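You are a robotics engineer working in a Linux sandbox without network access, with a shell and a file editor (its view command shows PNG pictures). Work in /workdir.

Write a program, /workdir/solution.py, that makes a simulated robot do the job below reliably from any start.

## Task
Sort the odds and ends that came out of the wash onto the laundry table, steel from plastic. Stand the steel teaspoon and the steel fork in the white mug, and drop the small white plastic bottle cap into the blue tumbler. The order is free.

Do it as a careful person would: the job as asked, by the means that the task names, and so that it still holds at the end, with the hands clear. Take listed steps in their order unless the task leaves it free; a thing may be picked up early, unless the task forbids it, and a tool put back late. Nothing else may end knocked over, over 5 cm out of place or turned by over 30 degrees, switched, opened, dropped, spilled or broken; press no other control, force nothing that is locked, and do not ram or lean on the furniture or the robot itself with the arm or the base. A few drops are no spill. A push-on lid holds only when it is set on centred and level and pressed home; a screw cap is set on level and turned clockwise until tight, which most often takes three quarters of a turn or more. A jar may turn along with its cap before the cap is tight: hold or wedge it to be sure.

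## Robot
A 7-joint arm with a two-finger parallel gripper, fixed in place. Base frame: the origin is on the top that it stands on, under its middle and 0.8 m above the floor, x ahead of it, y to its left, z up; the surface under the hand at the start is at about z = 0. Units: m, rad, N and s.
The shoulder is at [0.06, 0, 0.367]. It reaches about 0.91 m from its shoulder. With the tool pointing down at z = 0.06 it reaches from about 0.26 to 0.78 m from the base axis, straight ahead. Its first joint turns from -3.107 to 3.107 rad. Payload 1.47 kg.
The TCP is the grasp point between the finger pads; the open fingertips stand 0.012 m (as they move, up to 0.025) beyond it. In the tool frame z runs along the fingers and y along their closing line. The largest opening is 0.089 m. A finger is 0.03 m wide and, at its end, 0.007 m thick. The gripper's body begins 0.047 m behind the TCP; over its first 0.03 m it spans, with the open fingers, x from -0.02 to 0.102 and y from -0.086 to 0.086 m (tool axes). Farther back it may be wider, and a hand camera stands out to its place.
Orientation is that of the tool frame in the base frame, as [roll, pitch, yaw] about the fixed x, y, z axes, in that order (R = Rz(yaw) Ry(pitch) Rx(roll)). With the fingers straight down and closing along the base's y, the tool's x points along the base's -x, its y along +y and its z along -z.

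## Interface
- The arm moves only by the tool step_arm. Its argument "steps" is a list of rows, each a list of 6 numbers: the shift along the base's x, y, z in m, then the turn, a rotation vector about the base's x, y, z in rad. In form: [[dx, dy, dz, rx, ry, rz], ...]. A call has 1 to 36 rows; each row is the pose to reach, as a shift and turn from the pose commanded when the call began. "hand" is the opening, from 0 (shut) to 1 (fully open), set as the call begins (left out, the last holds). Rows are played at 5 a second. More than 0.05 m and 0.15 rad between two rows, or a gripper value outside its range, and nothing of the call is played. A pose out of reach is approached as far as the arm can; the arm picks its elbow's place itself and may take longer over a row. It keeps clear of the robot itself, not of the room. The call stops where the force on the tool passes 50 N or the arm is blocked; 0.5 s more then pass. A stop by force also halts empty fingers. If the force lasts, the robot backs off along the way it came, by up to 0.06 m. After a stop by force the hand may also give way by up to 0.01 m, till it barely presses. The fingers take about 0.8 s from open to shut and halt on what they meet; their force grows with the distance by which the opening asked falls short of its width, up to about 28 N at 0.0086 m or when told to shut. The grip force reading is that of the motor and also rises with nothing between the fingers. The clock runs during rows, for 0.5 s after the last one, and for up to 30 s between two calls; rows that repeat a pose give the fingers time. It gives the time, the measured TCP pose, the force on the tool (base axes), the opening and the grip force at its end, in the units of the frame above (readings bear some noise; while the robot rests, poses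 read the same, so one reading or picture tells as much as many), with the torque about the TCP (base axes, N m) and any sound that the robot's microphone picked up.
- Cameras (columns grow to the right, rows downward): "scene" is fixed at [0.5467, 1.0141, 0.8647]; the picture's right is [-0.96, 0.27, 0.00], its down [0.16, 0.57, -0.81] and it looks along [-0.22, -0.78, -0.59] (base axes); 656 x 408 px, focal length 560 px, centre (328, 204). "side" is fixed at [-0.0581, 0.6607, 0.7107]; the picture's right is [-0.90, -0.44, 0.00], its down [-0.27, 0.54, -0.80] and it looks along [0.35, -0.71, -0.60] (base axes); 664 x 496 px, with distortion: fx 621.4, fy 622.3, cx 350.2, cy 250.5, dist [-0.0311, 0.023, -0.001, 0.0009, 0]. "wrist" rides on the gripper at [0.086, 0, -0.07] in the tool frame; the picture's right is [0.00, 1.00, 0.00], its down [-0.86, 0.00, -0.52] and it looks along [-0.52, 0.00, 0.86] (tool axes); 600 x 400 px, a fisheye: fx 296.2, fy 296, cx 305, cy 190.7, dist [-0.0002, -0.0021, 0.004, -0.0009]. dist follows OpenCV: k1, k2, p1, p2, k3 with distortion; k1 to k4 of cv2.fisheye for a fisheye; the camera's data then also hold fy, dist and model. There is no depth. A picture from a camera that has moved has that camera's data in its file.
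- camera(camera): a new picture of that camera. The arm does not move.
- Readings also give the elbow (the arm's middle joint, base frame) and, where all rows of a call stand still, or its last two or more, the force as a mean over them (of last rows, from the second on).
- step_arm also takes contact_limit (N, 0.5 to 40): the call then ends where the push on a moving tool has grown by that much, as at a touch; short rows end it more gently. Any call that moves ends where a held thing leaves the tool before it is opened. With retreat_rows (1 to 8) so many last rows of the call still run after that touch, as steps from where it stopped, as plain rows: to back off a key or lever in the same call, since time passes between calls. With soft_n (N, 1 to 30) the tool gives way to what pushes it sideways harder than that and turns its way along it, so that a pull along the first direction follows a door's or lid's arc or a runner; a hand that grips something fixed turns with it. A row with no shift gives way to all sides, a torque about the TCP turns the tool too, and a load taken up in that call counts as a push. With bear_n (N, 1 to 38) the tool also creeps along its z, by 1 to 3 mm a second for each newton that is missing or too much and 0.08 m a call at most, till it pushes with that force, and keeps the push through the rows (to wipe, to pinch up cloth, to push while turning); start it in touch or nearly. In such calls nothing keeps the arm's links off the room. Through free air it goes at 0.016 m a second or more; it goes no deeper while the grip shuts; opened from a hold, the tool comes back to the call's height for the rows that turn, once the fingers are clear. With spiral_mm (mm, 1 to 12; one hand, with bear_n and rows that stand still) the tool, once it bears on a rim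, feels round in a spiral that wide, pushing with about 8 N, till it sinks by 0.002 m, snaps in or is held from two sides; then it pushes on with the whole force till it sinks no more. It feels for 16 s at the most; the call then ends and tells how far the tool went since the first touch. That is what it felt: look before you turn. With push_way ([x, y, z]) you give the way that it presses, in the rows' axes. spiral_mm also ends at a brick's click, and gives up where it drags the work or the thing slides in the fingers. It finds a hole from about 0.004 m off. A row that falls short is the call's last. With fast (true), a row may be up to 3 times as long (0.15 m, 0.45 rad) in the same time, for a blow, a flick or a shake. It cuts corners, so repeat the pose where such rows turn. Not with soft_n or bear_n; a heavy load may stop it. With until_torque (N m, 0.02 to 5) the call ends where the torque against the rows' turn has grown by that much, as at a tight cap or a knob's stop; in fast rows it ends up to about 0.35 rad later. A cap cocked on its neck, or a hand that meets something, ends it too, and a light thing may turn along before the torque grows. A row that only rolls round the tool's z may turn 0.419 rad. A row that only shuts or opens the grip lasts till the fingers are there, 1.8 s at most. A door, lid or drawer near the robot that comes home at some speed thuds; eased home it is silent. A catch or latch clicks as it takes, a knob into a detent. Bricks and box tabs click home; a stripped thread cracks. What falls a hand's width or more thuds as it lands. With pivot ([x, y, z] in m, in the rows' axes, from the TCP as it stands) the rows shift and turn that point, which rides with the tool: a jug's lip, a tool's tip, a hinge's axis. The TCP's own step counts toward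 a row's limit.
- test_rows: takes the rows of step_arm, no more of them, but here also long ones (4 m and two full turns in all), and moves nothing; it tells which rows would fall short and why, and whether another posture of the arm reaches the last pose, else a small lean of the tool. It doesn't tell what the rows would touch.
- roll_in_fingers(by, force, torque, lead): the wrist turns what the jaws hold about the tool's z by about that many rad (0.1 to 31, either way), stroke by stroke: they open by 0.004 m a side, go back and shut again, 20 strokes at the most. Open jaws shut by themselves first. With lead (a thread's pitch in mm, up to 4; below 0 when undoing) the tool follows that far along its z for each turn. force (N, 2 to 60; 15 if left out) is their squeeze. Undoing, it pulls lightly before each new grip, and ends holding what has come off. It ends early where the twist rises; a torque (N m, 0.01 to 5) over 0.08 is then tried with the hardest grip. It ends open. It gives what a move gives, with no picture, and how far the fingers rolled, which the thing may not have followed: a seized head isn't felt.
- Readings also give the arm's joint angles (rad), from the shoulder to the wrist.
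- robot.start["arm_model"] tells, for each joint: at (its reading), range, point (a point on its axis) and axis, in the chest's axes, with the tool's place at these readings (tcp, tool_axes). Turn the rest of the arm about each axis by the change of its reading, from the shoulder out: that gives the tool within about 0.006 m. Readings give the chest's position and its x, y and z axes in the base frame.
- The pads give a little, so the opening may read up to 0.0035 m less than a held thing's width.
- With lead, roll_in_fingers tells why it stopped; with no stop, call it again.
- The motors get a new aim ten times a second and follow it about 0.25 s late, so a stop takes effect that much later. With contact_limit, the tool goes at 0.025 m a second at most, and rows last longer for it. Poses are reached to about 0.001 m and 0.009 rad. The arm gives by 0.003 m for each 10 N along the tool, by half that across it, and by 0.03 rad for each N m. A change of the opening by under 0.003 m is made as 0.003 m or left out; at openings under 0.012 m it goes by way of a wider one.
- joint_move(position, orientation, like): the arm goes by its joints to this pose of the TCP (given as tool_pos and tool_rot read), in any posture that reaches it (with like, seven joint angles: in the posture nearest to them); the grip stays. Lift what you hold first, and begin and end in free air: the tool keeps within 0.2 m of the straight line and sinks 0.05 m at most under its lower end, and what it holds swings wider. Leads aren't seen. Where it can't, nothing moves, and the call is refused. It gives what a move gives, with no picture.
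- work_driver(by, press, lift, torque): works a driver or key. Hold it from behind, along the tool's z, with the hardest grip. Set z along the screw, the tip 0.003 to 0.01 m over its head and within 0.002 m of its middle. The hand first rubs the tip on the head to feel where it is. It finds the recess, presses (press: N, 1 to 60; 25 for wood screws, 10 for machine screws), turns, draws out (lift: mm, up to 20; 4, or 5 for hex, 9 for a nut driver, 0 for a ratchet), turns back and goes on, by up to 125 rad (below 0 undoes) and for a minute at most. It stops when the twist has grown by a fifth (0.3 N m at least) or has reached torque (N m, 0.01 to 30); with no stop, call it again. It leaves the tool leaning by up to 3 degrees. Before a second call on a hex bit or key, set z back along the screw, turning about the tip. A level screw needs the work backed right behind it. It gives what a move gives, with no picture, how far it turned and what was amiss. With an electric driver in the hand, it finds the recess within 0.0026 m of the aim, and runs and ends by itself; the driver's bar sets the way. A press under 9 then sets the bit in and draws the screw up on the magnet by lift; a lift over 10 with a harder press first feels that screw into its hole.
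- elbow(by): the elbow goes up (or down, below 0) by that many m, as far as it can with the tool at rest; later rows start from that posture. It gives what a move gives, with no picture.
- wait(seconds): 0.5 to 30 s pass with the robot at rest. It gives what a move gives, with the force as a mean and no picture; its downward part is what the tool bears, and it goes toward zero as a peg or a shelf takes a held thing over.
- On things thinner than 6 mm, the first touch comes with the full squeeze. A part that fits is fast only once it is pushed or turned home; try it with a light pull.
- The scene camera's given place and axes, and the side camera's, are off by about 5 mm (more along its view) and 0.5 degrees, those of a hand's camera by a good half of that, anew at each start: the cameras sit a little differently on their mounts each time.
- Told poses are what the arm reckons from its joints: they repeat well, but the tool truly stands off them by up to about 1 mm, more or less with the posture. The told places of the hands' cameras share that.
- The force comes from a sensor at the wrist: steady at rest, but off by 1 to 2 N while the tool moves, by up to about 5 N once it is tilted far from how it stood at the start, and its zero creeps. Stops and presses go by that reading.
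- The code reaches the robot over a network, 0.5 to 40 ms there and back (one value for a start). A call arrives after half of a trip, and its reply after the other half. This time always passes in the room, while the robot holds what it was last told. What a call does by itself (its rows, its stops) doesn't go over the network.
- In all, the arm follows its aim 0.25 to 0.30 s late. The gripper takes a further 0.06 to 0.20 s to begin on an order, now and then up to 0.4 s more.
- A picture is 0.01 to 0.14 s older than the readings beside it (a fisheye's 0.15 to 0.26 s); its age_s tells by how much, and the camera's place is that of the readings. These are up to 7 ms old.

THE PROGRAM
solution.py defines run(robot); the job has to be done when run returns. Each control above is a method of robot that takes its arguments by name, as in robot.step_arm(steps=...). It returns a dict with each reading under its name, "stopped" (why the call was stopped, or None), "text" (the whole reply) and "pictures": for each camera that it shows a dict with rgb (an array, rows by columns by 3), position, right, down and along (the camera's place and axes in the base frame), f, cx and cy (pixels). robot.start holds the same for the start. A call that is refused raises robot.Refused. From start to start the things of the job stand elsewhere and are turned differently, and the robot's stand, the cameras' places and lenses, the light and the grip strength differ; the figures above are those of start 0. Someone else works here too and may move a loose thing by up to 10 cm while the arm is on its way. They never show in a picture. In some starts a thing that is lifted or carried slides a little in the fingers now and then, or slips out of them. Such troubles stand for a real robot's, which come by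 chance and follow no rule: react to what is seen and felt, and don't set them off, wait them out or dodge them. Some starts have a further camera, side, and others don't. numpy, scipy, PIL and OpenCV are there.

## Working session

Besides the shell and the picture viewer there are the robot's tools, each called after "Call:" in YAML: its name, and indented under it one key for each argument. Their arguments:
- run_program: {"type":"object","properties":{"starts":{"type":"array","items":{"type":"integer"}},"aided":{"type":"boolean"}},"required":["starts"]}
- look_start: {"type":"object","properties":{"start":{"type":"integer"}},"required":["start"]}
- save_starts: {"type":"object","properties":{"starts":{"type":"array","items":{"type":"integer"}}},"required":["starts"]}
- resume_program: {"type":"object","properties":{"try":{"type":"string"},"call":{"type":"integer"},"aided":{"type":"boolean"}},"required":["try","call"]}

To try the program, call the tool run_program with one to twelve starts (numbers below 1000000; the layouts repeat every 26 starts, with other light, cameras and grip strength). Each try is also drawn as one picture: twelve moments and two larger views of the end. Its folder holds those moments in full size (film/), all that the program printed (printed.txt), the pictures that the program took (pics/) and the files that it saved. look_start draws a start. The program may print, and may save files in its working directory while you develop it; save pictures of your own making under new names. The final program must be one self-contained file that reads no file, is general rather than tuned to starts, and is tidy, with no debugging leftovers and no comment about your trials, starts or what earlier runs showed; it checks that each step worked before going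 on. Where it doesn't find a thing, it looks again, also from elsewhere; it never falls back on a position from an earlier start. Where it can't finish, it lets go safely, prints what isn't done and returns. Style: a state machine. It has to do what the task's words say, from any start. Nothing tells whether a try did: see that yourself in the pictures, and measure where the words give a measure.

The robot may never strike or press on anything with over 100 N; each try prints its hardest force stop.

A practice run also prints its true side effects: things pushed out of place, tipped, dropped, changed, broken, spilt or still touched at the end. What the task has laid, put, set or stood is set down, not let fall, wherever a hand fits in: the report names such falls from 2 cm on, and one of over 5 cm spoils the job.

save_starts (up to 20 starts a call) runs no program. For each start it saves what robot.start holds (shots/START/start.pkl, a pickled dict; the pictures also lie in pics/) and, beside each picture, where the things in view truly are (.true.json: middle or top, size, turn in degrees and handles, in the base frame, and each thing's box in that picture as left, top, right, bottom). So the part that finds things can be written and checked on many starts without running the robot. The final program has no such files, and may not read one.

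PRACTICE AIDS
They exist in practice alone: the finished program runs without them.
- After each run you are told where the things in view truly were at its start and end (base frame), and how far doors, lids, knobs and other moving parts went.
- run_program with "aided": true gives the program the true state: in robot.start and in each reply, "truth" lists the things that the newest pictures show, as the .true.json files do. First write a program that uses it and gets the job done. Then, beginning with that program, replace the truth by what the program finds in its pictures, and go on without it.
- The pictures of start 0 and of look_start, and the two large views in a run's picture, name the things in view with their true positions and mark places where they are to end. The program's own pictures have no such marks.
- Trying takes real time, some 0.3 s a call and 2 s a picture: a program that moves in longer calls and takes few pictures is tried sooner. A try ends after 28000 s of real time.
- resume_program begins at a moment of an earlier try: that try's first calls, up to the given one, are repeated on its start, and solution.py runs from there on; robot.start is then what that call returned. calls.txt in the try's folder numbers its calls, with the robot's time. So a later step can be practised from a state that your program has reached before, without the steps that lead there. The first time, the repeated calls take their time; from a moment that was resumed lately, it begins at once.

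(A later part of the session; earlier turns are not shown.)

```bash
cd /workdir && ls && wc -l src/*.py && cat build.py && cat src/0_head.py src/f_body.py
```

```text
build.py
carve.py
cp.py
dev.py
devlog.py
e.py
e1.py
ed.py
edge.py
idle.py
lib.py
offs.sh
old
ov.py
p1.py
pics
probe.py
probe2.py
probe3.py
probe4.py
probe5.py
runs
seat.sh
sh.sh
shots
solution.py
src
start0
t1.py
t10.py
t11.py
t12.py
t13.py
t14.py
t15.py
t16.py
t17.py
t17.txt
t17s.sh
t18.py
t19.py
t2.py
t20.py
t21.py
t22.py
t23.py
t24.py
t25.py
t26.py
t27.py
t28.py
t29.py
t3.py
t30.py
t31.py
t32.py
t33.py
t34.py
t35.py
t36.py
t37.py
t38.py
t39.py
t4.py
t40.py
t41.py
t42.py
t43.py
t44.py
t45.py
t46.py
t47.py
t48.py
t49.py
t5.py
t50.py
t51.py
t52.py
t53.py
t54.py
t6.py
t7.py
t8.py
t9.py
tab.py
wall.py
walls.pkl
    37 src/0_head.py
   137 src/a_arm.py
   258 src/b_room.py
   174 src/c_things.py
   517 src/d_vision.py
   113 src/dd_eyes.py
   332 src/e_plans.py
    90 src/f_body.py
   491 src/g_job.py
  2149 total
import glob,sys
parts=[open(f).read().rstrip('\n') for f in sorted(glob.glob('/workdir/src/*.py'))]
s='\n\n\n'.join(parts)+'\n'
for f in sys.argv[1:]: s+='\n\n'+open(f).read()
open('/workdir/solution.py','w').write(s)
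"""Stand the teaspoon and the fork in the white mug, and drop the bottle cap into the blue tumbler."""

import warnings
from collections import Counter
from contextlib import suppress
from dataclasses import dataclass, field, replace
from enum import Enum, auto
from functools import lru_cache, partial
from itertools import islice, product

import cv2
import numpy as np
from scipy.ndimage import distance_transform_edt
from scipy.optimize import least_squares
from scipy.sparse.csgraph import dijkstra
from scipy.spatial.transform import Rotation

warnings.filterwarnings("ignore", "Gimbal lock")        # the angles given with this warning are still right

GOALS = {"cap": "tumbler", "fork": "mug", "teaspoon": "mug"}
VESSELS = ("tumbler", "mug")

PLATE = ((-0.14, -0.125, 0.072), (0.14, 0.218, 0.1))    # the plate that the arm stands on
FOOT_RADIUS = 0.116                                     # of the disc under that plate
STAND_MARGIN = 0.008
JOINT_MARGIN = 0.1
JOINT_WEIGHT = np.array([1.5, 1.5, 1.2, 1.2, 0.8, 0.8, 0.5])
TABLE_DEPTH = 0.55
TABLE_SPAN = (-0.3, 0.85)
GRID_CELL, GRID_REACH = 0.01, 90                        # the map of the table: cell size, cells to each side
TRAVEL_HEIGHT = 0.115                                   # hand and load stay above this between places
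WOOD_TINT = np.array([0.22, -0.48])                     # log colour ratios of the table top in white light
MOUNT_SPREAD = np.repeat([0.003, 0.005], 3)             # how far the hand's camera may sit off its told place and axes
TRAY_HEIGHT = 0.035
MUG_FLOOR = 0.006
PINCH_OPENING = 0.033
CAP_OPENING = 0.054
# ---------------------------------------------------------------- moving

class Setback(Exception):
    """A step that did not go as planned."""


class Refusal(Setback):
    """A call that the robot did not carry out."""


class Body:
    """The robot's controls, with its newest readings."""

    def __init__(self, robot):
        self.robot, self.reading, self.arm = robot, robot.start, Arm(robot.start)

    @property
    def q(self):
        return np.array(self.reading["joint angles"])

    @property
    def tool(self):
        return pose(self.reading["tool_pos"], Rotation.from_euler("xyz", self.reading["tool_rot"]).as_matrix())

    @property
    def width(self):
        return self.reading["grip_width"]

    @property
    def push(self):
        """The upward force on the tool."""
        return self.reading["contact_force"][2]

    def balls(self, load=None):
        """Balls that cover the arm, the hand and its load as they stand."""
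        hand = hand_balls(self.width) if load is None else np.vstack([hand_balls(self.width), load])
        return np.vstack([np.c_[self.arm.link_balls(self.arm.frames(self.q))[0], LINK_BALLS[:, 4]],
                          np.c_[apply(self.tool, hand[:, :3]), hand[:, 3]]])

    def call(self, control, **arguments):
        """Works a control. Gives why it stopped short, or None."""
        try:
            self.reading = {**self.reading, **getattr(self.robot, control)(**arguments)}
        except self.robot.Refused as refusal:
            raise Refusal(f"{control} was refused: {refusal}") from None
        return self.reading["stopped"]

    def picture(self, camera):
        self.call("wait", seconds=0.5)
        self.call("camera", camera=camera)
        return self.reading["pictures"][camera]

    def grip(self, opening):
        self.call("step_arm", steps=[[0.0] * 6], hand=min(1.0, opening / MAX_OPENING))

    def slide(self, goals, step=0.015, **options):
        """Straight through these tool poses, step metres a row. Gives why it stopped short, or None."""
        start = self.tool
        corners = [np.zeros(6)] + [np.r_[T[:3, 3] - start[:3, 3],
                                         Rotation.from_matrix(T[:3, :3] @ start[:3, :3].T).as_rotvec()] for T in goals]
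        lengths = np.linalg.norm(np.diff(corners, axis=0) * (1, 1, 1, 0.3, 0.3, 0.3), axis=1)
        step = max(step, lengths.sum() / (36 - len(goals)))
        rows = [np.linspace(a, b, int(length / step) + 2)[1:] for a, b, length in zip(corners, corners[1:], lengths)]
        return self.call("step_arm", steps=np.vstack(rows).tolist(), **options)

    def move(self, goals, within=0.004, **options):
        """Like slide, for a move that has to arrive."""
        stopped = self.slide(goals, **options)
        if stopped or np.linalg.norm(self.tool[:3, 3] - goals[-1][:3, 3]) > within:
            raise Setback(f"the hand did not arrive: {stopped or 'out of reach'}")

    def bear_down(self, free_push):
        """Lowers the hand in small steps till it rests lightly on what is under it."""
        for _ in range(14):
            stopped = self.call("step_arm", steps=[[0, 0, -0.0008, 0, 0, 0]] * 4)
            if stopped or self.push - free_push > 2.5:
                return
        raise Setback("the fingers did not find the table")

    def swing(self, goal, longest=1.2):
        """By the joints straight to this posture, in pieces; a piece that is refused is tried in shorter ones."""
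        for q in np.linspace(self.q, goal, int(np.abs(goal - self.q).max() / longest) + 2)[1:]:
            T = self.arm.tool_pose(q)[0]
            try:
                stopped = self.call("joint_move", position=T[:3, 3].tolist(), like=q.tolist(),
                                    orientation=Rotation.from_matrix(T[:3, :3]).as_euler("xyz").tolist())
            except Refusal:
                stopped = self.swing(q, longest / 3) if longest > 0.2 else self.slide([T])
            if stopped or np.linalg.norm(self.tool[:3, 3] - T[:3, 3]) > 0.01:
                raise Setback(f"the arm did not arrive: {stopped or 'out of reach'}")
```

```bash
cd /workdir && cat src/g_job.py
```

```text
# ---------------------------------------------------------------- the job

class State(Enum):
    START = auto()        # make out the table and get an overview
    CHOOSE = auto()       # pick the next thing to work on
    SEARCH = auto()       # look for whatever has no known place
    AIM = auto()          # look into the mug or tumbler that the thing is meant for
    INSPECT = auto()      # look at the thing from close by
    APPROACH = auto()     # bring the hand over it
    DRAG = auto()         # pull it with the fingertips out of a place too tight for a grasp
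    GRASP = auto()        # go down, shut the jaws and lift
    SHIFT = auto()        # skim a utensil over the table to where there is room to seat it
    SEAT = auto()         # work its handle deeper in between the pads, and lift
    CARRY = auto()        # bring it over its vessel
    DELIVER = auto()      # put it in there
    VERIFY = auto()       # see that it is in
    SET_DOWN = auto()     # stand it up, or lay it where it can be taken better
    RECOVER = auto()      # come back to free air after a setback
    LET_GO = auto()       # lower it where it is and let go
    REVIEW = auto()       # take the hand away and look over the whole table


MAX_TRIES = 12            # for each thing
SLIP_SHARE = 0.25         # how much of a try a slip uses up, since it is no fault of the plan
MAX_MISHAPS = 7           # within one try
MAX_SHIFTS = 4            # for each utensil; after these it is carried in a plain pinch
MAX_STEPS = 900
MAX_FALL = {"cap": 0.008, "fork": 0.024, "teaspoon": 0.035}      # how far short of its line's end each may be let go
# Places to search, as (u, distance from the wall), with the slants from which to look.
SEARCH_PLACES = ((0.27, 0.36, (0, 15)), (0.12, 0.13, (0, 15, 30)), (0.45, 0.15, (0, 15, 30)), (0.13, 0.3, (45,)),
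                 (0.18, 0.45, (35, 50)), (0.52, 0.35, (0, 15)), (0.0, 0.15, (30, 45)))


class Job:
    """The state machine. Each state is the method of its name, and gives the next state."""

    def __init__(self, robot):
        self.body = Body(robot)
        self.start_pictures = robot.start["pictures"]
        self.room = self.eyes = self.planner = None
        self.name = None              # the thing in work
        self.hold = None              # how it is, or is about to be, held
        self.holding = False
        self.shifting = False         # whether it has to be set down again first
        self.unchecked = False        # whether it has left the hand and may be in its vessel
        self.line = None              # the poses that lead into its vessel
        self.way_out = []             # the poses that lead from the work back to free air
        self.last_places = {}         # where each thing was when it was last seen or felt
        self.misses = []              # the poses at which the jaws got no hold
        self.lifted, self.placed = set(), set()
        self.tries, self.shifts, self.mishaps = Counter(), Counter(), 0

    def run(self):
        state = State.START
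        for step in range(MAX_STEPS + 1):
            if step == MAX_STEPS or self.mishaps > MAX_MISHAPS:
                break
            try:
                state = getattr(self, state.name.lower())()
            except Setback as setback:
                print(f"{self.name or 'table'}, {state.name.lower()}: {setback}")
                self.mishaps += 1
                state = State.RECOVER
            if state is None:
                break
        if self.holding:
            with suppress(Setback):
                self.let_go()
        for name, vessel in GOALS.items():
            print(f"The {name} is in the {vessel}." if name in self.placed
                  else f"Not done: the {name} was not seen to be in the {vessel}.")

    # ---- looking

    @property
    def load(self):
        return self.hold.balls if self.holding else None

    @property
    def off_table(self):
        """The things that are not to be looked for on the table."""
        return self.placed | {self.name} if self.holding else self.placed

    def look(self, camera="wrist"):
        picture = self.body.picture(camera)
        return self.eyes.prepare(View(picture, self.body.balls(self.hold.cover if self.holding else None)))

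    def watch(self, points, distance, slants, skip=(), unlike=None):
        """Brings the hand's camera before these points and looks. Gives the names of what it sees."""
        points = np.atleast_2d(points)
        for extra in (0, 0.06, -0.04, 0.12):
            if self.reach(viewpoints(self.room, points, distance + extra, slants, self.load, skip, unlike)):
                return self.eyes.observe(self.look(), self.off_table)
        return set()

    def close_look(self, name, distance, unlike=None):
        """Looks at a thing from close by, from elsewhere if need be, so that its place is known well."""
        first = self.room.things.get(name)
        for slants in ((0, 10, 20, 35, 50) if unlike is None else (10, 20), (15, 30, 45), (0, 20, 40)):
            thing = self.room.things.get(name)
            if thing is None:
                break
            self.last_places[name] = thing.middle
            points = thing.points()[:12] if isinstance(thing, Utensil) else (thing.points()[::4] + thing.middle) / 2
            if name not in self.watch(points, distance, slants, (name,), unlike):
                unlike = self.eyes.views[-1]
            elif np.linalg.norm(self.room.things[name].middle - thing.middle) < 0.025:
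                return
        self.room.things.pop(name, None)
        if first and len(first.sightings) < 2:
            self.eyes.phantoms[name].append(first)
        raise Setback(f"the {name} is not where it was")

    def look_inside(self, unlike=None):
        """Looks into the vessel of the thing in work, and notes what is in it. Whether that thing is."""
        room, goal = self.room, GOALS[self.name]
        self.close_look(goal, 0.29, unlike)
        view, vessel = self.eyes.views[-1], room.things[goal]
        inside = [name for name in GOALS if GOALS[name] == goal and name in self.placed]
        on_table = self.name in room.things and room.things[self.name].sightings and room.things[self.name].score > 0.82
        if self.name in self.lifted and not self.holding and not on_table:
            inside.append(self.name)
        if goal == "mug":
            inside = find_standing(view, vessel, inside, room.standing)
            room.standing.update(inside)
        elif vessel.lying is not None or floor_contrast(view, vessel) < 0.8:
            inside = []
        for name in inside:
            room.things.pop(name, None)
            self.placed.add(name)
        return self.name in inside

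    def vessel_is_there(self):
        """False if any camera shows that the vessel of the thing in work has been moved."""
        return all(self.eyes.still_there(self.look(camera), GOALS[self.name]) for camera in self.start_pictures)

    # ---- moving

    def options(self, candidates, opening, load, skip=(), near=None):
        """The candidates, each a line or a hold with its cost, that the arm can run; each with postures and cost."""
        candidates = list(candidates)
        lines = [plan.course if isinstance(plan, Hold) else plan for plan, _ in candidates]
        costs, near = [cost for _, cost in candidates], self.body.q if near is None else near
        for i, postures, cost in self.planner.options(lines, costs, near, opening, load, skip):
            yield candidates[i][0], postures, cost

    def travel(self, posture, carefully=False):
        """Goes through free air to this posture, if there is a way. carefully: only low and over the open table."""
        landing = partial(self.room.landing_gap, skip=(GOALS.get(self.name),)) if carefully else None
        load = self.hold.sagging_balls if self.holding else None
        route = self.planner.route(self.body.q, posture, self.body.width, load, landing, 16 if carefully else 60)
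        if route is None:
            return False
        for waypoint in route:
            self.body.swing(waypoint, 0.5 if self.holding else 1.2)
            self.check_grip()
        return True

    def reach(self, candidates, opening=None, skip=()):
        """Goes to the beginning of the best of these lines, and gives it; None if there is none."""
        best = list(islice(self.options(candidates, opening or self.body.width, self.load, skip), 4))
        for carefully in (True, False) if self.holding else (False,):
            for line, postures, cost in best:
                if (not carefully or cost < best[0][2] + 0.4) and self.travel(postures[0], carefully):
                    return line
        return None

    @property
    def squeeze(self):
        """The opening to ask for: shut on steel, a little under its width on thin plastic."""
        return 0.0 if isinstance(self.hold.thing, Utensil) else self.hold.width - 0.006

    @property
    def opening(self):
        """The opening with which the fingers go round the thing in work."""
        return {"cap": CAP_OPENING, "tumbler": MAX_OPENING}.get(self.name, PINCH_OPENING)

    @property
    def jaws_empty(self):
        return self.body.width < self.squeeze + 0.001

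    def check_grip(self):
        if self.holding:
            if self.jaws_empty:
                raise Setback("it slipped out of the fingers")
            self.last_places[self.name] = apply(self.body.tool, self.hold.spine.mean(0)) * (1, 1, 0)

    def descend(self, line, slow, beyond):
        """Runs the line till it touches, slowly at its end and beyond. Gives how far it stayed above the end."""
        self.way_out = line[-2::-1]
        end, way = line[-1], unit(line[-1][:3, 3] - line[-2][:3, 3])
        if not self.body.slide(line[:-1] + [shifted(end, -way * slow)], contact_limit=3.5):
            self.body.slide([shifted(end, way * beyond)], step=0.0015, contact_limit=2.5)
        self.check_grip()
        return self.body.tool[2, 3] - end[2, 3]

    def rise(self):
        """Back along the line to free air."""
        ahead, self.way_out = [T for T in self.way_out if T[2, 3] > self.body.tool[2, 3] + 0.001], []
        if ahead:
            self.body.move(ahead)

    def release(self):
        self.body.grip(self.opening)
        self.holding = False
        self.body.call("wait", seconds=0.5)
        self.rise()

    # ---- the states

    def start(self):
        views = [View(picture, self.body.balls()) for picture in self.start_pictures.values()]
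        for _ in range(3):
            angle, distance, votes = find_wall(views)
            if votes > 8:
                break
            self.body.swing(self.body.q - np.eye(7)[6] * np.copysign(2.0, self.body.q[6]))
            views.append(View(self.body.picture("wrist"), self.body.balls()))
        else:
            raise Setback("the table cannot be made out")
        self.room = Room(angle, distance)
        self.eyes, self.planner = Eyes(self.room), Planner(self.body.arm, self.room)
        self.room.tray = find_tray([self.eyes.prepare(view) for view in views], self.room)
        for view in sorted(views, key=lambda view: not view.fisheye):
            self.eyes.observe(view)
        for u in (0.28, 0.2):
            self.watch(self.room.to_base(u, self.room.wall - 0.22), 0.36, (0, 15), unlike=self.eyes.views[-1])
        return State.CHOOSE

    def choose(self):
        todo = [name for name in GOALS if name not in self.placed and self.tries[name] < MAX_TRIES]
        if not todo:
            return State.REVIEW
        self.name = min(todo, key=lambda name: self.tries[name] // 4)
        self.planner.whim = 0.25 * min(4, max(0, self.tries[self.name] - 1))
        self.tries[self.name] += 1
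        self.mishaps, self.unchecked = 0, False
        return State.SEARCH

    def search(self):
        things, room = self.room.things, self.room

        def missing():
            return [name for name in SHAPES if name not in self.off_table
                    and (name == self.name or self.tries[name] < MAX_TRIES)
                    and (name not in things or not things[name].sightings)]

        hints = [things[name].middle if name in things else self.last_places.get(name) for name in missing()]
        places = [(hint, (0, 15, 30, 45)) for hint in hints if hint is not None]
        places += [(room.to_base(u, room.wall - from_wall), slants) for u, from_wall, slants in SEARCH_PLACES]
        for place, slants in places:
            if not missing():
                break
            self.watch(place, 0.33, slants, SHAPES.keys() - VESSELS)
            for camera in self.start_pictures:
                if camera != "wrist" and any(name not in things for name in missing()):
                    self.eyes.observe(self.look(camera), self.off_table)
        if GOALS[self.name] in things and (self.holding or self.name in things):
            return State.AIM
        self.tries[self.name] += 3
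        for phantoms in self.eyes.phantoms.values():
            phantoms.clear()
        if GOALS[self.name] in things and self.name in self.lifted:
            return State.VERIFY
        raise Setback(f"the {self.name if GOALS[self.name] in things else GOALS[self.name]} is nowhere to be seen")

    def aim(self):
        if self.look_inside():
            return State.CHOOSE
        vessel = GOALS[self.name]
        if self.room.things[vessel].lying is None:
            return State.CARRY if self.holding else State.INSPECT
        if self.holding:
            return State.SET_DOWN
        self.name = vessel
        return State.APPROACH

    def inspect(self):
        self.close_look(self.name, 0.25)
        return State.APPROACH

    def takes(self, candidates, count):
        """The best of these holds that the arm can run. One that is like a hold that has missed costs more."""
        def like(T, other):
            return np.linalg.norm((T - other)[:3, 3]) < 0.03 and np.linalg.norm((T - other)[:3, :3]) < 0.4

        candidates = ((hold, cost + 1.5 * sum(like(hold.line[-1], miss) for miss in self.misses))
                      for hold, cost in candidates)
        return islice(self.options(candidates, self.opening, None, (self.name,)), count)

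    def varied_takes(self, candidates):
        """Like takes, for six holds at most, each with another tilt of the hand."""
        tilts = []
        for hold, postures, cost in self.takes(candidates, 60):
            if len(tilts) < 6 and not any(np.allclose(hold.line[-1][:3, :3], tilt) for tilt in tilts):
                tilts.append(hold.line[-1][:3, :3])
                yield hold, postures, cost

    def holds_for_mug(self, candidates):
        """Those of these holds from which the utensil can be stood in the mug, best first."""
        plans, skip = [], (self.name, "in mug")
        for hold, postures, cost in self.varied_takes(candidates):
            ways_in = self.options(into_mug(hold, self.room), self.opening, hold.balls, skip, postures[-1])
            plans += [(cost + more, hold, postures) for _, _, more in islice(ways_in, 1)]
        return [(hold, postures, False) for _, hold, postures in sorted(plans, key=lambda plan: plan[0])]

    def holds_for_shift(self, utensil):
        """Holds that skim the utensil to a place where it can be seated, best first."""
        room, name = self.room, self.name
        seatings = ((hold, cost + more) for new, cost in free_places(room, name, utensil)
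                    for hold, more in seated_holds(room, name, new))
        places = {}
        for hold, _, cost in self.takes(seatings, 100):
            places.setdefault((hold.thing.at, hold.thing.yaw), (hold.thing, cost))
        candidates = ((shift, cost + more) for hold, _, cost in self.varied_takes(shifting_holds(room, name, utensil))
                      for shift, more in shifts(room, name, hold, places.values()))
        return [(hold, postures, True) for hold, postures, _ in self.takes(candidates, 3)]

    def holds(self):
        """The ways to take the thing in work, best first, with their postures and whether they only shift it."""
        room, name, thing = self.room, self.name, self.room.things[self.name]
        if isinstance(thing, Utensil):
            yield from self.holds_for_mug(seated_holds(room, name, thing))
            if self.shifts[name] < MAX_SHIFTS:
                yield from self.holds_for_shift(thing)
            yield from self.holds_for_mug(handle_holds(room, name, thing))
        others = {"cap": cap_holds, "tumbler": lying_holds}.get(name, shifting_holds)
        for hold, postures, _ in self.takes(others(room, name, thing), 4):
            yield hold, postures, name != "cap"

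    def approach(self):
        if not all(name in self.room.things for name in (self.name, GOALS.get(self.name, self.name))):
            raise Setback("its vessel is not where it was")
        self.body.grip(self.opening)
        for self.hold, postures, self.shifting in self.holds():
            if self.travel(postures[0]):
                break
        else:
            return State.DRAG
        old = self.room.things[self.name]
        self.eyes.observe(self.look(), self.placed)
        new = self.room.things.get(self.name)
        if new is None or has_moved(old, new):
            raise Setback("it has been moved")
        self.hold = self.hold.shifted(new.middle - old.middle)
        if self.planner.hand_gap(np.array(self.hold.course), self.opening, None, (self.name,)).min() < -0.003:
            raise Setback("the way to it is not clear")
        return State.GRASP

    def drag(self):
        thing, free_push = self.room.things[self.name], self.body.push
        self.body.grip(0.0)
        line = None if thing.is_vessel else self.reach(drags(self.room, self.name), skip=(self.name,))
        if not line:
            raise Setback("the hand has no way to it")
        middle = len(line) // 2
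        if self.descend(line[:middle], 0.007, 0.0) > 0.008:
            raise Setback("something is in the way")
        self.body.bear_down(free_push)
        shift = line[middle + 1][:3, 3] - line[middle - 1][:3, 3]
        self.room.things[self.name] = replace(thing, at=tuple(thing.at + shift[:2]), error=0.03, sightings=())
        if not self.body.slide([shifted(self.body.tool, shift)], step=0.004, bear_n=4, push_way=[0, 0, -1]):
            self.way_out = line[middle + 2:]
        self.rise()
        return State.CHOOSE

    def grasp(self):
        line, free_push, flat = self.hold.line, self.body.push, isinstance(self.hold.thing, Utensil)
        thing = self.room.things[self.name] = replace(self.room.things[self.name], error=0.01, sightings=())
        found_again = any(np.linalg.norm((line[-1] - miss)[:3, 3]) < 0.03 for miss in self.misses)
        self.misses.append(line[-1])
        if self.descend(line, 0.007, -0.001 if flat else 0.0) > 0.012:
            raise Setback("something is in the way")
        if flat:
            self.body.bear_down(free_push)
            if not (found_again or lies_there(self.look(), self.room, thing)):
                raise Setback("it has been moved")
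        self.body.grip(self.squeeze)
        if self.jaws_empty or self.body.width > self.hold.width + 0.004:
            raise Setback(f"the jaws shut to {self.body.width:.4f} m, not to {self.hold.width:.4f} m")
        self.misses.pop()
        self.lifted.add(self.name)
        self.holding = True
        del self.room.things[self.name]
        if self.hold.onward:
            self.hold = replace(self.hold, onward=self.hold.shifted((self.body.tool - line[-1])[:3, 3]).onward)
            return State.SHIFT if self.shifting else State.SEAT
        self.rise()
        self.check_grip()
        return State.SET_DOWN if self.shifting else State.CARRY

    def shift(self):
        *across, end = self.hold.onward[:-3]
        way_back, self.way_out = self.way_out, self.hold.onward[-3:]
        self.shifts[self.name] += 1
        stopped = self.body.slide(across[:1]) or self.body.slide(across[1:], contact_limit=6)
        self.check_grip()
        if stopped or np.linalg.norm((self.body.tool - across[-1])[:3, 3]) > 0.006:
            self.way_out = way_back
            raise Setback(f"it could not be shifted: {stopped or 'out of reach'}")
        self.body.slide([shifted(end, -0.003 * UP)], step=0.002, contact_limit=2.5)
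        self.room.things[self.name] = self.hold.set_down_at(self.body.tool)
        self.release()
        self.tries[self.name] -= 1
        return State.CHOOSE

    def seat(self):
        self.way_out = self.hold.onward[-3:]
        self.body.move(self.hold.onward, step=0.01, within=0.008)
        self.way_out = []
        self.check_grip()
        return State.CARRY

    def carry(self):
        vessel = GOALS[self.name]
        if vessel not in self.room.things or not self.room.things[vessel].sightings:
            return State.SEARCH
        lines = over_tumbler(self.hold, self.room) if self.name == "cap" else into_mug(self.hold, self.room)
        self.line = self.reach(lines, self.opening, ("in " + vessel,))
        if not self.line:
            raise Setback(f"the hand has no way to the {vessel}")
        return State.DELIVER if self.vessel_is_there() else State.SEARCH

    def deliver(self):
        self.check_grip()
        if self.name != "cap":
            top, bottom = apply(self.line[-1], self.hold.spine) - self.room.things["mug"].grip_spot
            self.room.standing[self.name] = Standing(bottom, top)
        if self.descend(self.line, 0.015, 0.0 if self.name == "cap" else 0.006) > MAX_FALL[self.name]:
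            self.shifting = True
            raise Setback(f"it got stuck on its way into the {GOALS[self.name]}")
        if not self.vessel_is_there():
            raise Setback(f"the {GOALS[self.name]} has been moved")
        self.unchecked = True
        self.release()
        return State.VERIFY

    def verify(self):
        self.unchecked = False
        if self.look_inside() or (self.name not in self.room.things and self.look_inside(self.eyes.views[-1])):
            return State.CHOOSE
        self.room.standing.pop(self.name, None)
        raise Setback(f"it is not to be seen in the {GOALS[self.name]}")

    def set_down(self):
        lines = (upright_on_table if self.name == "tumbler" else onto_free_place)(self.room, self.name, self.hold)
        line = self.reach(lines, self.opening)
        if not line:
            raise Setback("there is no free place for it")
        if self.descend(line, 0.015, 0.008) > (0.02 if isinstance(self.hold.thing, Round) else 0.045):
            raise Setback("something is in the way")
        self.room.things[self.name] = self.hold.set_down_at(self.body.tool)
        self.release()
        return State.CHOOSE

    def recover(self):
        if self.room is None:
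            return None
        if self.holding and self.jaws_empty:
            self.holding, self.unchecked = False, True
            self.tries[self.name] -= 1 - SLIP_SHARE
        elif self.way_out and not self.holding:
            self.body.grip(self.opening)
        self.rise()
        if self.holding:
            self.room.standing.pop(self.name, None)
            if self.mishaps > 4:
                return State.LET_GO
            return State.SET_DOWN if self.shifting or self.mishaps > 2 else State.CARRY
        vessel = self.room.things.get(GOALS.get(self.name))
        if self.unchecked and vessel and np.linalg.norm(self.body.tool[:2, 3] - vessel.at) < 0.15:
            return State.VERIFY
        return State.CHOOSE

    def let_go(self):
        T = self.body.tool
        self.descend([T, shifted(T, -UP * lowest(T, self.opening, self.load))], 0.015, 0.004)
        self.release()
        return State.CHOOSE

    def review(self):
        self.watch(self.room.to_base(0.26, self.room.wall - 0.25), 0.42, (0, 15, 30))
        strays = self.eyes.observe(self.look()) & self.placed
        for name in strays:
            self.placed.remove(name)
            self.room.standing.pop(name, None)
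        return State.CHOOSE if any(self.tries[name] < MAX_TRIES for name in strays) else None


def run(robot):
    Job(robot).run()
```

```bash
cd /workdir && cat src/e_plans.py
```

```text
# ---------------------------------------------------------------- ways to look, take and put
# A line is a row of tool poses that leads from free air to the work.

WRIST_CAMERA = np.array([0.086, 0.0, -0.07])     # its place in the tool's frame
WRIST_AIM = np.array([-0.37, 0.0, 0.93])         # a line of sight that passes well clear of the fingers
ACROSS = np.array([0.0, 1.0, 0.0])               # the jaws' closing line in the tool's frame
FINGER_HALF_WIDTH = 0.015
HOVER = 0.015                                    # the last stretch of a line is upright and this long


@dataclass
class Hold:
    """A thing in the hand: how it lies once the jaws have shut on it, the line that leads there, and its width."""
    thing: object
    line: list
    width: float
    onward: list = ()         # the poses, if any, that seat or shift it, and then three up to free air
    seated: np.ndarray = field(default_factory=lambda: np.eye(4))      # how the tool turns against it in those

    @property
    def course(self):
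        return [*self.line, *self.onward]

    @property
    def grasp(self):
        """The tool's pose that would put it back as it lay."""
        return self.line[-1] @ self.seated

    def in_tool(self, points):
        return apply(np.linalg.inv(self.grasp), points)

    @property
    def spine(self):
        """The thing's upper and lower end, as it is to stand, in the tool's frame; the jaws have centred it."""
        if isinstance(self.thing, Utensil):
            ends = self.thing.spot([0, self.thing.length])
        else:
            ends = np.array(self.thing.axis_ends(np.array(self.thing.at), self.thing.lying)[::-1])
        return self.in_tool(ends) * (1, 0, 1)

    @property
    def balls(self):
        top, bottom = self.spine
        if isinstance(self.thing, Utensil):
            line = np.linspace(top, bottom + 0.004 * unit(top - bottom), 12)
            head = np.vstack([line[-3:] + y * ACROSS for y in (-0.008, 0.008)])
            return np.c_[np.vstack([line, head]), np.full(18, 0.004)]
        rings = self.in_tool(self.thing.points())
        rings[:, 1] -= rings[:, 1].mean()
        return np.c_[rings[::2], np.full(len(rings) // 2, 0.001)]

    @property
    def sag(self):
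        """How far the lower end swings, in the tool's frame, if the thing gives a little in the fingers."""
        return -0.09 * np.linalg.norm(np.subtract(*self.spine)) * self.grasp[2, :3]

    @property
    def sagging_balls(self):
        top, bottom = self.spine
        return np.vstack([self.balls, np.c_[np.linspace(top, bottom + 1.6 * self.sag, 6), np.full(6, 0.006)]])

    @property
    def cover(self):
        """Balls that hide all of it from a camera."""
        return np.c_[np.linspace(*self.spine, 12), np.full(12, self.width / 2 + 0.004)]

    @property
    def shank(self):
        """Points on the part of a utensil that enters the mug: as it was taken, and as it may have sagged."""
        top, bottom = self.spine
        share = np.linspace(0, 0.1, 15)[:, None] / self.thing.length
        half = np.where(share < 0.3, 0.012, 0.004)
        points = np.array([bottom + (top - bottom) * share + side * half * ACROSS for side in (-1, -0.5, 0, 0.5, 1)])
        return np.array([points, points + self.sag * (1 - share)]).reshape(2, -1, 3)

    def pose_for(self, bottom_at, way, lean=0.0):
        """The tool's pose that has the thing's lower end at this place and leans it along way, off the wrist."""
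        top, bottom = self.spine
        up, ahead = unit(top - bottom), heading(way)
        side = np.cross(UP, ahead) * np.sign(np.cross(up, UP)[1])
        R = tool_axes(UP * np.cos(lean) + ahead * np.sin(lean), side) @ tool_axes(up, ACROSS).T
        return pose(bottom_at - R @ bottom, R)

    def shifted(self, by):
        thing = replace(self.thing, at=tuple(self.thing.at + by[:2]))
        line, onward = ([shifted(T, by) for T in poses] for poses in (self.line, self.onward))
        return replace(self, thing=thing, line=line, onward=onward)

    def laid_as(self, new):
        """The tool's pose that has the thing lying as new does."""
        R = turn(UP, new.yaw - self.thing.yaw if isinstance(new, Utensil) else 0.0)
        return pose(new.middle - R @ self.thing.middle, R) @ self.grasp

    def set_down_at(self, T):
        """The thing as it lies, or stands, when the tool lets go of it at this pose."""
        top, bottom = apply(T, self.spine)
        moved = replace(self.thing, at=tuple((top + bottom)[:2] / 2), error=0.01, sightings=())
        if isinstance(moved, Utensil):
            return replace(moved, yaw=np.arctan2(*(bottom - top)[1::-1]))
        return replace(moved, lying=None)


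def approach(T, opening, way=UP, load=None):
    """The line that comes down along way from the travel height to the pose T."""
    rise = max(0.02, TRAVEL_HEIGHT + 0.004 - HOVER - lowest(T, opening, load))
    return [shifted(T, HOVER * UP + way / way[2] * rise * share) for share in (1, 0.7, 0.4, 0.2, 0)] + [T]


def pinch_pose(point, way, pitch, flip, opening):
    """The fingertips round this point on the table, pointing along way by pitch. flip: the camera is behind."""
    ahead = heading(way)
    R = tool_axes(ahead * np.sin(pitch) - UP * np.cos(pitch), heading(way + np.pi / 2) * (1 if flip else -1))
    corner = -FINGER_HALF_WIDTH * np.sign(R[2, 0]) if abs(pitch) > 0.05 else 0.0
    return pose(np.array([point[0], point[1], 0.0]) - R @ (corner, 0, finger_reach(opening)), R)


def holds_at(T, thing, width, opening, cost, room, name):
    """The holds, with their costs, that come to the pose T by a way along which the thing can also be lifted."""
    ways = [UP] if T[2, 2] < -0.98 else [UP, -T[:3, 2]]
    if stand_gap(thing.points() + 0.08 * UP).min() < 0.012:
        ways.append(UP + unit(T[:3, 3] * (1, 1, 0)))
    for extra, way in enumerate(ways):
        line = approach(T, opening, way)
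        swept = thing.points() + np.array([p[:3, 3] - T[:3, 3] for p in line])[:, None]
        gaps = room.gap(swept, (name,)).min(1)
        if gaps.min() >= min(gaps[-1], 0.006) - 0.001:
            yield Hold(thing, line, width), cost + 0.1 * extra


def utensil_holds(room, name, utensil, spots, skews, pitches):
    """Pinches across a utensil. With a skew the jaws turn it on the table as they shut."""
    before = room.gap(utensil.points(), (name,)).min()
    for from_end, skew in product(spots, np.radians(skews)):
        turned = utensil.turned(skew, from_end)
        halfway = utensil.turned(skew / 2, from_end)
        if room.gap(np.vstack([turned.points(), halfway.points()]), (name,)).min() < min(before, 0.004):
            continue
        for degrees, flip in product(pitches, (False, True)):
            if degrees and abs(np.tan(skew)) > 0.5 * abs(np.tan(np.radians(degrees))):
                continue          # the raised edge of a finger would wedge over the handle
            T = pinch_pose(utensil.spot(from_end), turned.yaw, np.radians(degrees), flip, PINCH_OPENING)
            if degrees == 0:
                T = shifted(T, 0.006 * heading(turned.yaw))
            cost = (12 * abs(from_end - spots[0]) + (2.5 + 0.07 * abs(degrees)) * abs(skew)
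                    + np.interp(degrees, (-50, 0, 50), (2.5, 0, 1.2)))
            yield from holds_at(T, turned, utensil.handle[1], PINCH_OPENING, cost, room, name)


def handle_holds(room, name, utensil):
    """Holds near the handle's end, from which the utensil can be stood in the mug."""
    spots = np.r_[0.012, np.arange(0.006, utensil.length - 0.095, 0.011)]
    return utensil_holds(room, name, utensil, spots, (0,), (-10, 0, 10, 20, 30, 40))


def seated_holds(room, name, utensil):
    """Upright pinches near the handle's end that are then made deeper.

    On the table the pads catch only the handle's thin edges. So the hand rolls back onto the fingers' rear corner:
    the front corner raises the utensil, and the table pushes the end that sticks out behind in between the pads."""
    behind, span = min(0.022, utensil.length - 0.116), 2 * FINGER_HALF_WIDTH

    def back_about(from_end, angle):
        point, R = utensil.spot(from_end) * (1, 1, 0), turn(heading(utensil.yaw - np.pi / 2), angle)
        return pose(point - R @ point, R)

    for hold, cost in utensil_holds(room, name, utensil, (behind + FINGER_HALF_WIDTH - 0.006,), (0,), (0,)):
        for roll in np.radians((38, 30)):
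            T, turned = hold.line[-1], roll - np.arcsin(np.sin(roll) * span / (span + behind))
            rolled = [shifted(back_about(behind, roll * share) @ T, 0.001 * UP) for share in (1 / 3, 2 / 3, 1)]
            seated = replace(hold, seated=np.linalg.inv(T) @ back_about(behind + span, turned) @ T)
            way_out = approach(rolled[-1], hold.width, (hold.line[0] - hold.line[-2])[:3, 3], seated.balls)[-2::-2]
            yield replace(seated, onward=rolled + way_out), cost - 2 * roll


def shifting_holds(room, name, utensil):
    """Holds anywhere on the handle, good for laying the utensil where there is more room."""
    spots = np.arange(utensil.handle[0] - 0.026, 0.005, -0.014)
    return utensil_holds(room, name, utensil, spots, (0, 15, -15, 30, -30, 45, -45), range(-45, 46, 15))


def shifts(room, name, hold, places):
    """This hold with onward poses that skim the utensil over the table to each of the places, with their costs."""
    old, T = hold.thing, hold.line[-1]
    for new, cost in places:
        angle = (new.yaw - old.yaw + np.pi) % (2 * np.pi) - np.pi
        end = hold.laid_as(new)
        across = np.array([pose(T[:3, 3] + (end - T)[:3, 3] * share + 0.011 * UP, turn(UP, angle * share) @ T[:3, :3])
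                           for share in np.linspace(0, 1, 10)])
        swept = apply(across, hold.in_tool(old.points()))
        gaps = np.minimum(room.gap(swept, (name,)), room.wood_gap(swept)).min(1)
        if (gaps >= np.minimum(gaps[0] + 0.002 * np.arange(10), 0.01) - 0.001).all():
            yield replace(hold, onward=[*across, end, *approach(end, PINCH_OPENING)[-2::-2]]), cost


def cap_holds(room, name, cap):
    ways = np.radians(range(0, 360, 15)) if cap.lying is None else cap.lying + np.radians([0, 180, 10, -10, 170, 190])
    for way, degrees in product(ways, (0, 12, 24, 36, 48, 60, -12, -24, -36)):
        pitch = np.radians(degrees)
        T = pinch_pose(cap.at, way, pitch, False, 2 * cap.rim)
        T = shifted(T, 0.003 * UP + heading(way) * np.clip(-0.04 * pitch, -0.009, 0.009))
        yield from holds_at(T, cap, 2 * cap.rim, CAP_OPENING, 0.012 * abs(degrees), room, name)


def lying_holds(room, name, tumbler):
    """Holds across a lying tumbler, near its mouth, with the fingers pointing toward its foot."""
    foot, mouth = tumbler.axis_ends(np.array(tumbler.at), tumbler.lying)
    for degrees, flip, from_mouth in product((0, 15, 30, 45), (False, True), (0.032, 0.045)):
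        R = pinch_pose((0, 0), tumbler.lying + np.pi, np.radians(degrees), flip, MAX_OPENING)[:3, :3]
        T = pose(mouth + unit(foot - mouth) * from_mouth - R @ (0, 0, 0.005), R)
        if np.linalg.norm(T[:3, 3] - 0.047 * R[:, 2] - (mouth + tumbler.rim * UP)) > 0.012:
            width = 2 * np.interp(from_mouth - FINGER_HALF_WIDTH, (0, tumbler.height), (tumbler.rim, tumbler.foot))
            yield from holds_at(T, tumbler, width, MAX_OPENING, 0.015 * (45 - degrees), room, name)


def drags(room, name):
    """Lines that set the shut fingertips on a flat thing, draw it toward more room and rise again."""
    thing = room.things[name]
    if isinstance(thing, Utensil):
        spots = thing.spot(np.linspace(0.012, thing.length - 0.015, 6)) + 0.002 * UP
    else:
        spots = [thing.grip_spot + thing.points()[:, 2].max() * UP]
    for spot in spots:
        shifts = 0.06 * heading(np.arange(12) * np.pi / 6)
        swept = thing.points() + shifts[:, None, None] * np.linspace(0, 1, 5)[:, None, None]
        gaps = room.gap(swept, (name,)).min(-1)
        free = (gaps.min(1) > np.minimum(gaps[:, 0], 0.006) - 0.001) & room.on_table(swept[:, -1]).all(1)
        gains = room.gap(spot + shifts + 0.08 * UP, (name,)) - room.gap(spot + 0.08 * UP, (name,))
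        best = [i for i in np.argsort(-gains) if free[i] and gains[i] > 0.015][:4]
        for way, degrees, side in product(np.radians(np.arange(0, 360, 20)), range(0, 61, 15), range(4)):
            R = pinch_pose(spot, way, np.radians(degrees), False, 0.0)[:3, :3] @ turn(UP, side * np.pi / 2)
            edge = -np.sign(R[2, :2].round(2)) * (FINGER_HALF_WIDTH, 0.007)
            T = pose(spot - R @ np.r_[edge, finger_reach(0.0)], R)
            if stand_gap(apply(T, BODY_BALLS[:, :3])).min() > 0.02:
                for i in best:
                    line = approach(T, 0.0, -R[:, 2]) + [shifted(T, shifts[i] / 2)]
                    line += approach(shifted(T, shifts[i]), 0.0, UP - 0.3 * R[:, 2])[::-1]
                    yield line, 0.01 * degrees - 20 * gains[i]


def into_mug(hold, room):
    """Lines, with their costs, that lower the held utensil into the mug, leaning as it will rest there.

    They keep off the mug's side and off what stands in it, and leave the handles apart. The tip enters on the wrist's
    side, since a utensil that gives in the fingers swings away from there."""
    mug, load, shank = room.things["mug"], hold.balls, hold.shank
    floor, depth = np.r_[mug.at, MUG_FLOOR], mug.height - MUG_FLOOR
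    ring = heading(np.arange(12) * np.pi / 6)
    spots = np.vstack([np.zeros(3), 0.011 * ring[::2], 0.021 * ring])
    shares = np.linspace(0, 1, 9)
    harm = np.interp(shares * depth, (0.01, 0.035), (0.1, 1))      # a touch close over the floor does little
    for way, degrees in product(np.radians(np.arange(0, 360, 15)), (28, 20, 10)):
        lean, ahead = np.radians(degrees), heading(way)
        T = hold.pose_for(floor, way, lean)
        ways_up = depth * (UP + np.outer((0, 0.5), ahead) * np.tan(lean))
        steps = spots[:, None, None] + ways_up[:, None] * shares[:, None]
        P = apply(T, shank) + steps[:, :, :, None, None]
        gaps = [post_gap(P, mug.at, mug.rim, mug.height, mug.rim - 0.004)]
        gaps += [other.gap(P) for other in room.in_mug]
        risks = [np.interp(gap.min(-1), (-0.002, 0.003, 0.01), (3, 1, 0)) * harm[:, None] for gap in gaps]
        costs = sum(risk.max(2) @ (1, 0.3) for risk in risks)
        costs += 15 * np.linalg.norm(steps[:, :, -1] * (1, 1, 0) + 0.021 * ahead, axis=-1)
        costs += sum(0.6 * (unit((other.top - other.foot)[:2]) @ ahead[:2] > 0.93) for other in room.in_mug)
        spot, up = np.unravel_index(costs.argmin(), costs.shape)
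        T, up = shifted(T, spots[spot]), ways_up[up]
        above = approach(shifted(T, up), hold.width, UP, load)[0]
        yield [above] + [shifted(T, up * share) for share in (1, 0.6, 0.2, 0)], costs.min() + 0.015 * (28 - degrees)


def over_tumbler(hold, room):
    """Lines that bring the held cap down to the tumbler's mouth."""
    tumbler, middle, load = room.things["tumbler"], hold.spine.mean(0), hold.balls
    for way, degrees in product(np.radians(np.arange(0, 360, 20)), (0, 15, 30, 45, -15)):
        R = pinch_pose((0, 0), way, np.radians(degrees), False, hold.width)[:3, :3]
        T = pose(np.r_[tumbler.at, 0] - R @ middle, R)
        T = shifted(T, UP * (tumbler.height + 0.005 - lowest(T, CAP_OPENING, load)))
        yield approach(T, hold.width, UP, load)[::5], 0.012 * abs(degrees)


def upright_on_table(room, name, hold):
    """Lines that set the held tumbler on its foot, close to where its lower half lay."""
    load, tumbler = hold.balls, hold.thing
    middle = np.r_[tumbler.at - heading(tumbler.lying)[:2] * tumbler.height / 4, 0]
    ring = heading(tumbler.lying + np.arange(6) * np.pi / 3)
    for shift in np.vstack([np.zeros(3), 0.01 * ring, 0.03 * ring]):
        if room.on_table(middle + shift, tumbler.rim):
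            for way in np.radians(np.arange(0, 360, 20)):
                yield approach(hold.pose_for(middle + shift, way), hold.width, UP, load), 70 * np.linalg.norm(shift)


def free_places(room, name, old):
    """The thing as it could lie on bare table, where the hand has room to take it again; each with its cost."""
    places, turns = [], np.radians(np.arange(-120, 121, 30)) if isinstance(old, Utensil) else (0.0,)
    for at, angle in product(search_places(room, old.at, 0.3, 0.03), turns):
        new = old.moved(np.r_[at, 0.002], angle)
        points = new.points()
        border = room.wood_gap(points).min()
        if border > 0.025 and room.gap(np.vstack([points, points + 0.08 * UP]), (name,)).min() > 0.02:
            space = room.gap(new.grip_spot + np.outer((0.08, 0.12, 0.33), UP), (name,)).min()
            places.append((new, 30 * max(0, 0.13 - space) + 20 * max(0, 0.26 - np.linalg.norm(at - (0.06, 0)))
                           + 10 * max(0, 0.08 - border) + 3 * np.linalg.norm(new.middle - old.middle)
                           + 0.2 * abs(angle)))
    return sorted(places, key=lambda place: place[1])[:300]


def onto_free_place(room, name, hold):
    """Lines that lay the held thing on such a place."""
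    load = hold.balls
    for new, cost in free_places(room, name, hold.thing):
        yield approach(hold.laid_as(new), hold.width, UP, load), cost


def viewpoints(room, points, distance, slants, load=None, skip=(), unlike=None):
    """Tool poses, as lines of one, from which the hand's camera has these points in plain sight.

    unlike: a view whose way up they should not share."""
    target = points.mean(0)
    for slant, way in product(np.radians(slants), np.radians(np.arange(0, 360, 30))):
        sight = -UP * np.cos(slant) - heading(way) * np.sin(slant)
        eye = target - distance * sight
        rays = points + (eye - points) * np.linspace(0.12, 0.9, 14)[:, None, None]
        hidden = (room.gap(rays, ("in mug", *skip)).min(0) < 0.004).mean()
        if (slant == 0 and way != 0) or hidden > 0.5:
            continue
        for roll, aside in product(np.radians(np.arange(0, 360, 30)), (0,) if load is None else (-0.4, 0.4)):
            aim = unit(WRIST_AIM + aside * ACROSS)
            R = (tool_axes(sight, unit(np.cross(sight, heading(roll))))
                 @ tool_axes(aim, unit(np.cross(aim, (1, 0, 0)))).T)
            T = pose(eye - R @ WRIST_CAMERA, R)
            if lowest(T, PINCH_OPENING, load) > TRAVEL_HEIGHT:
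                yield [T], (1.5 * slant + 0.4 * (1 + R[2, 2]) + 4 * hidden
                            + 10 * max(0, 0.2 - np.linalg.norm(T[:2, 3] - (0.06, 0)))
                            + (0 if unlike is None else 1 + R[:, 1] @ unlike.axes[0]))
```

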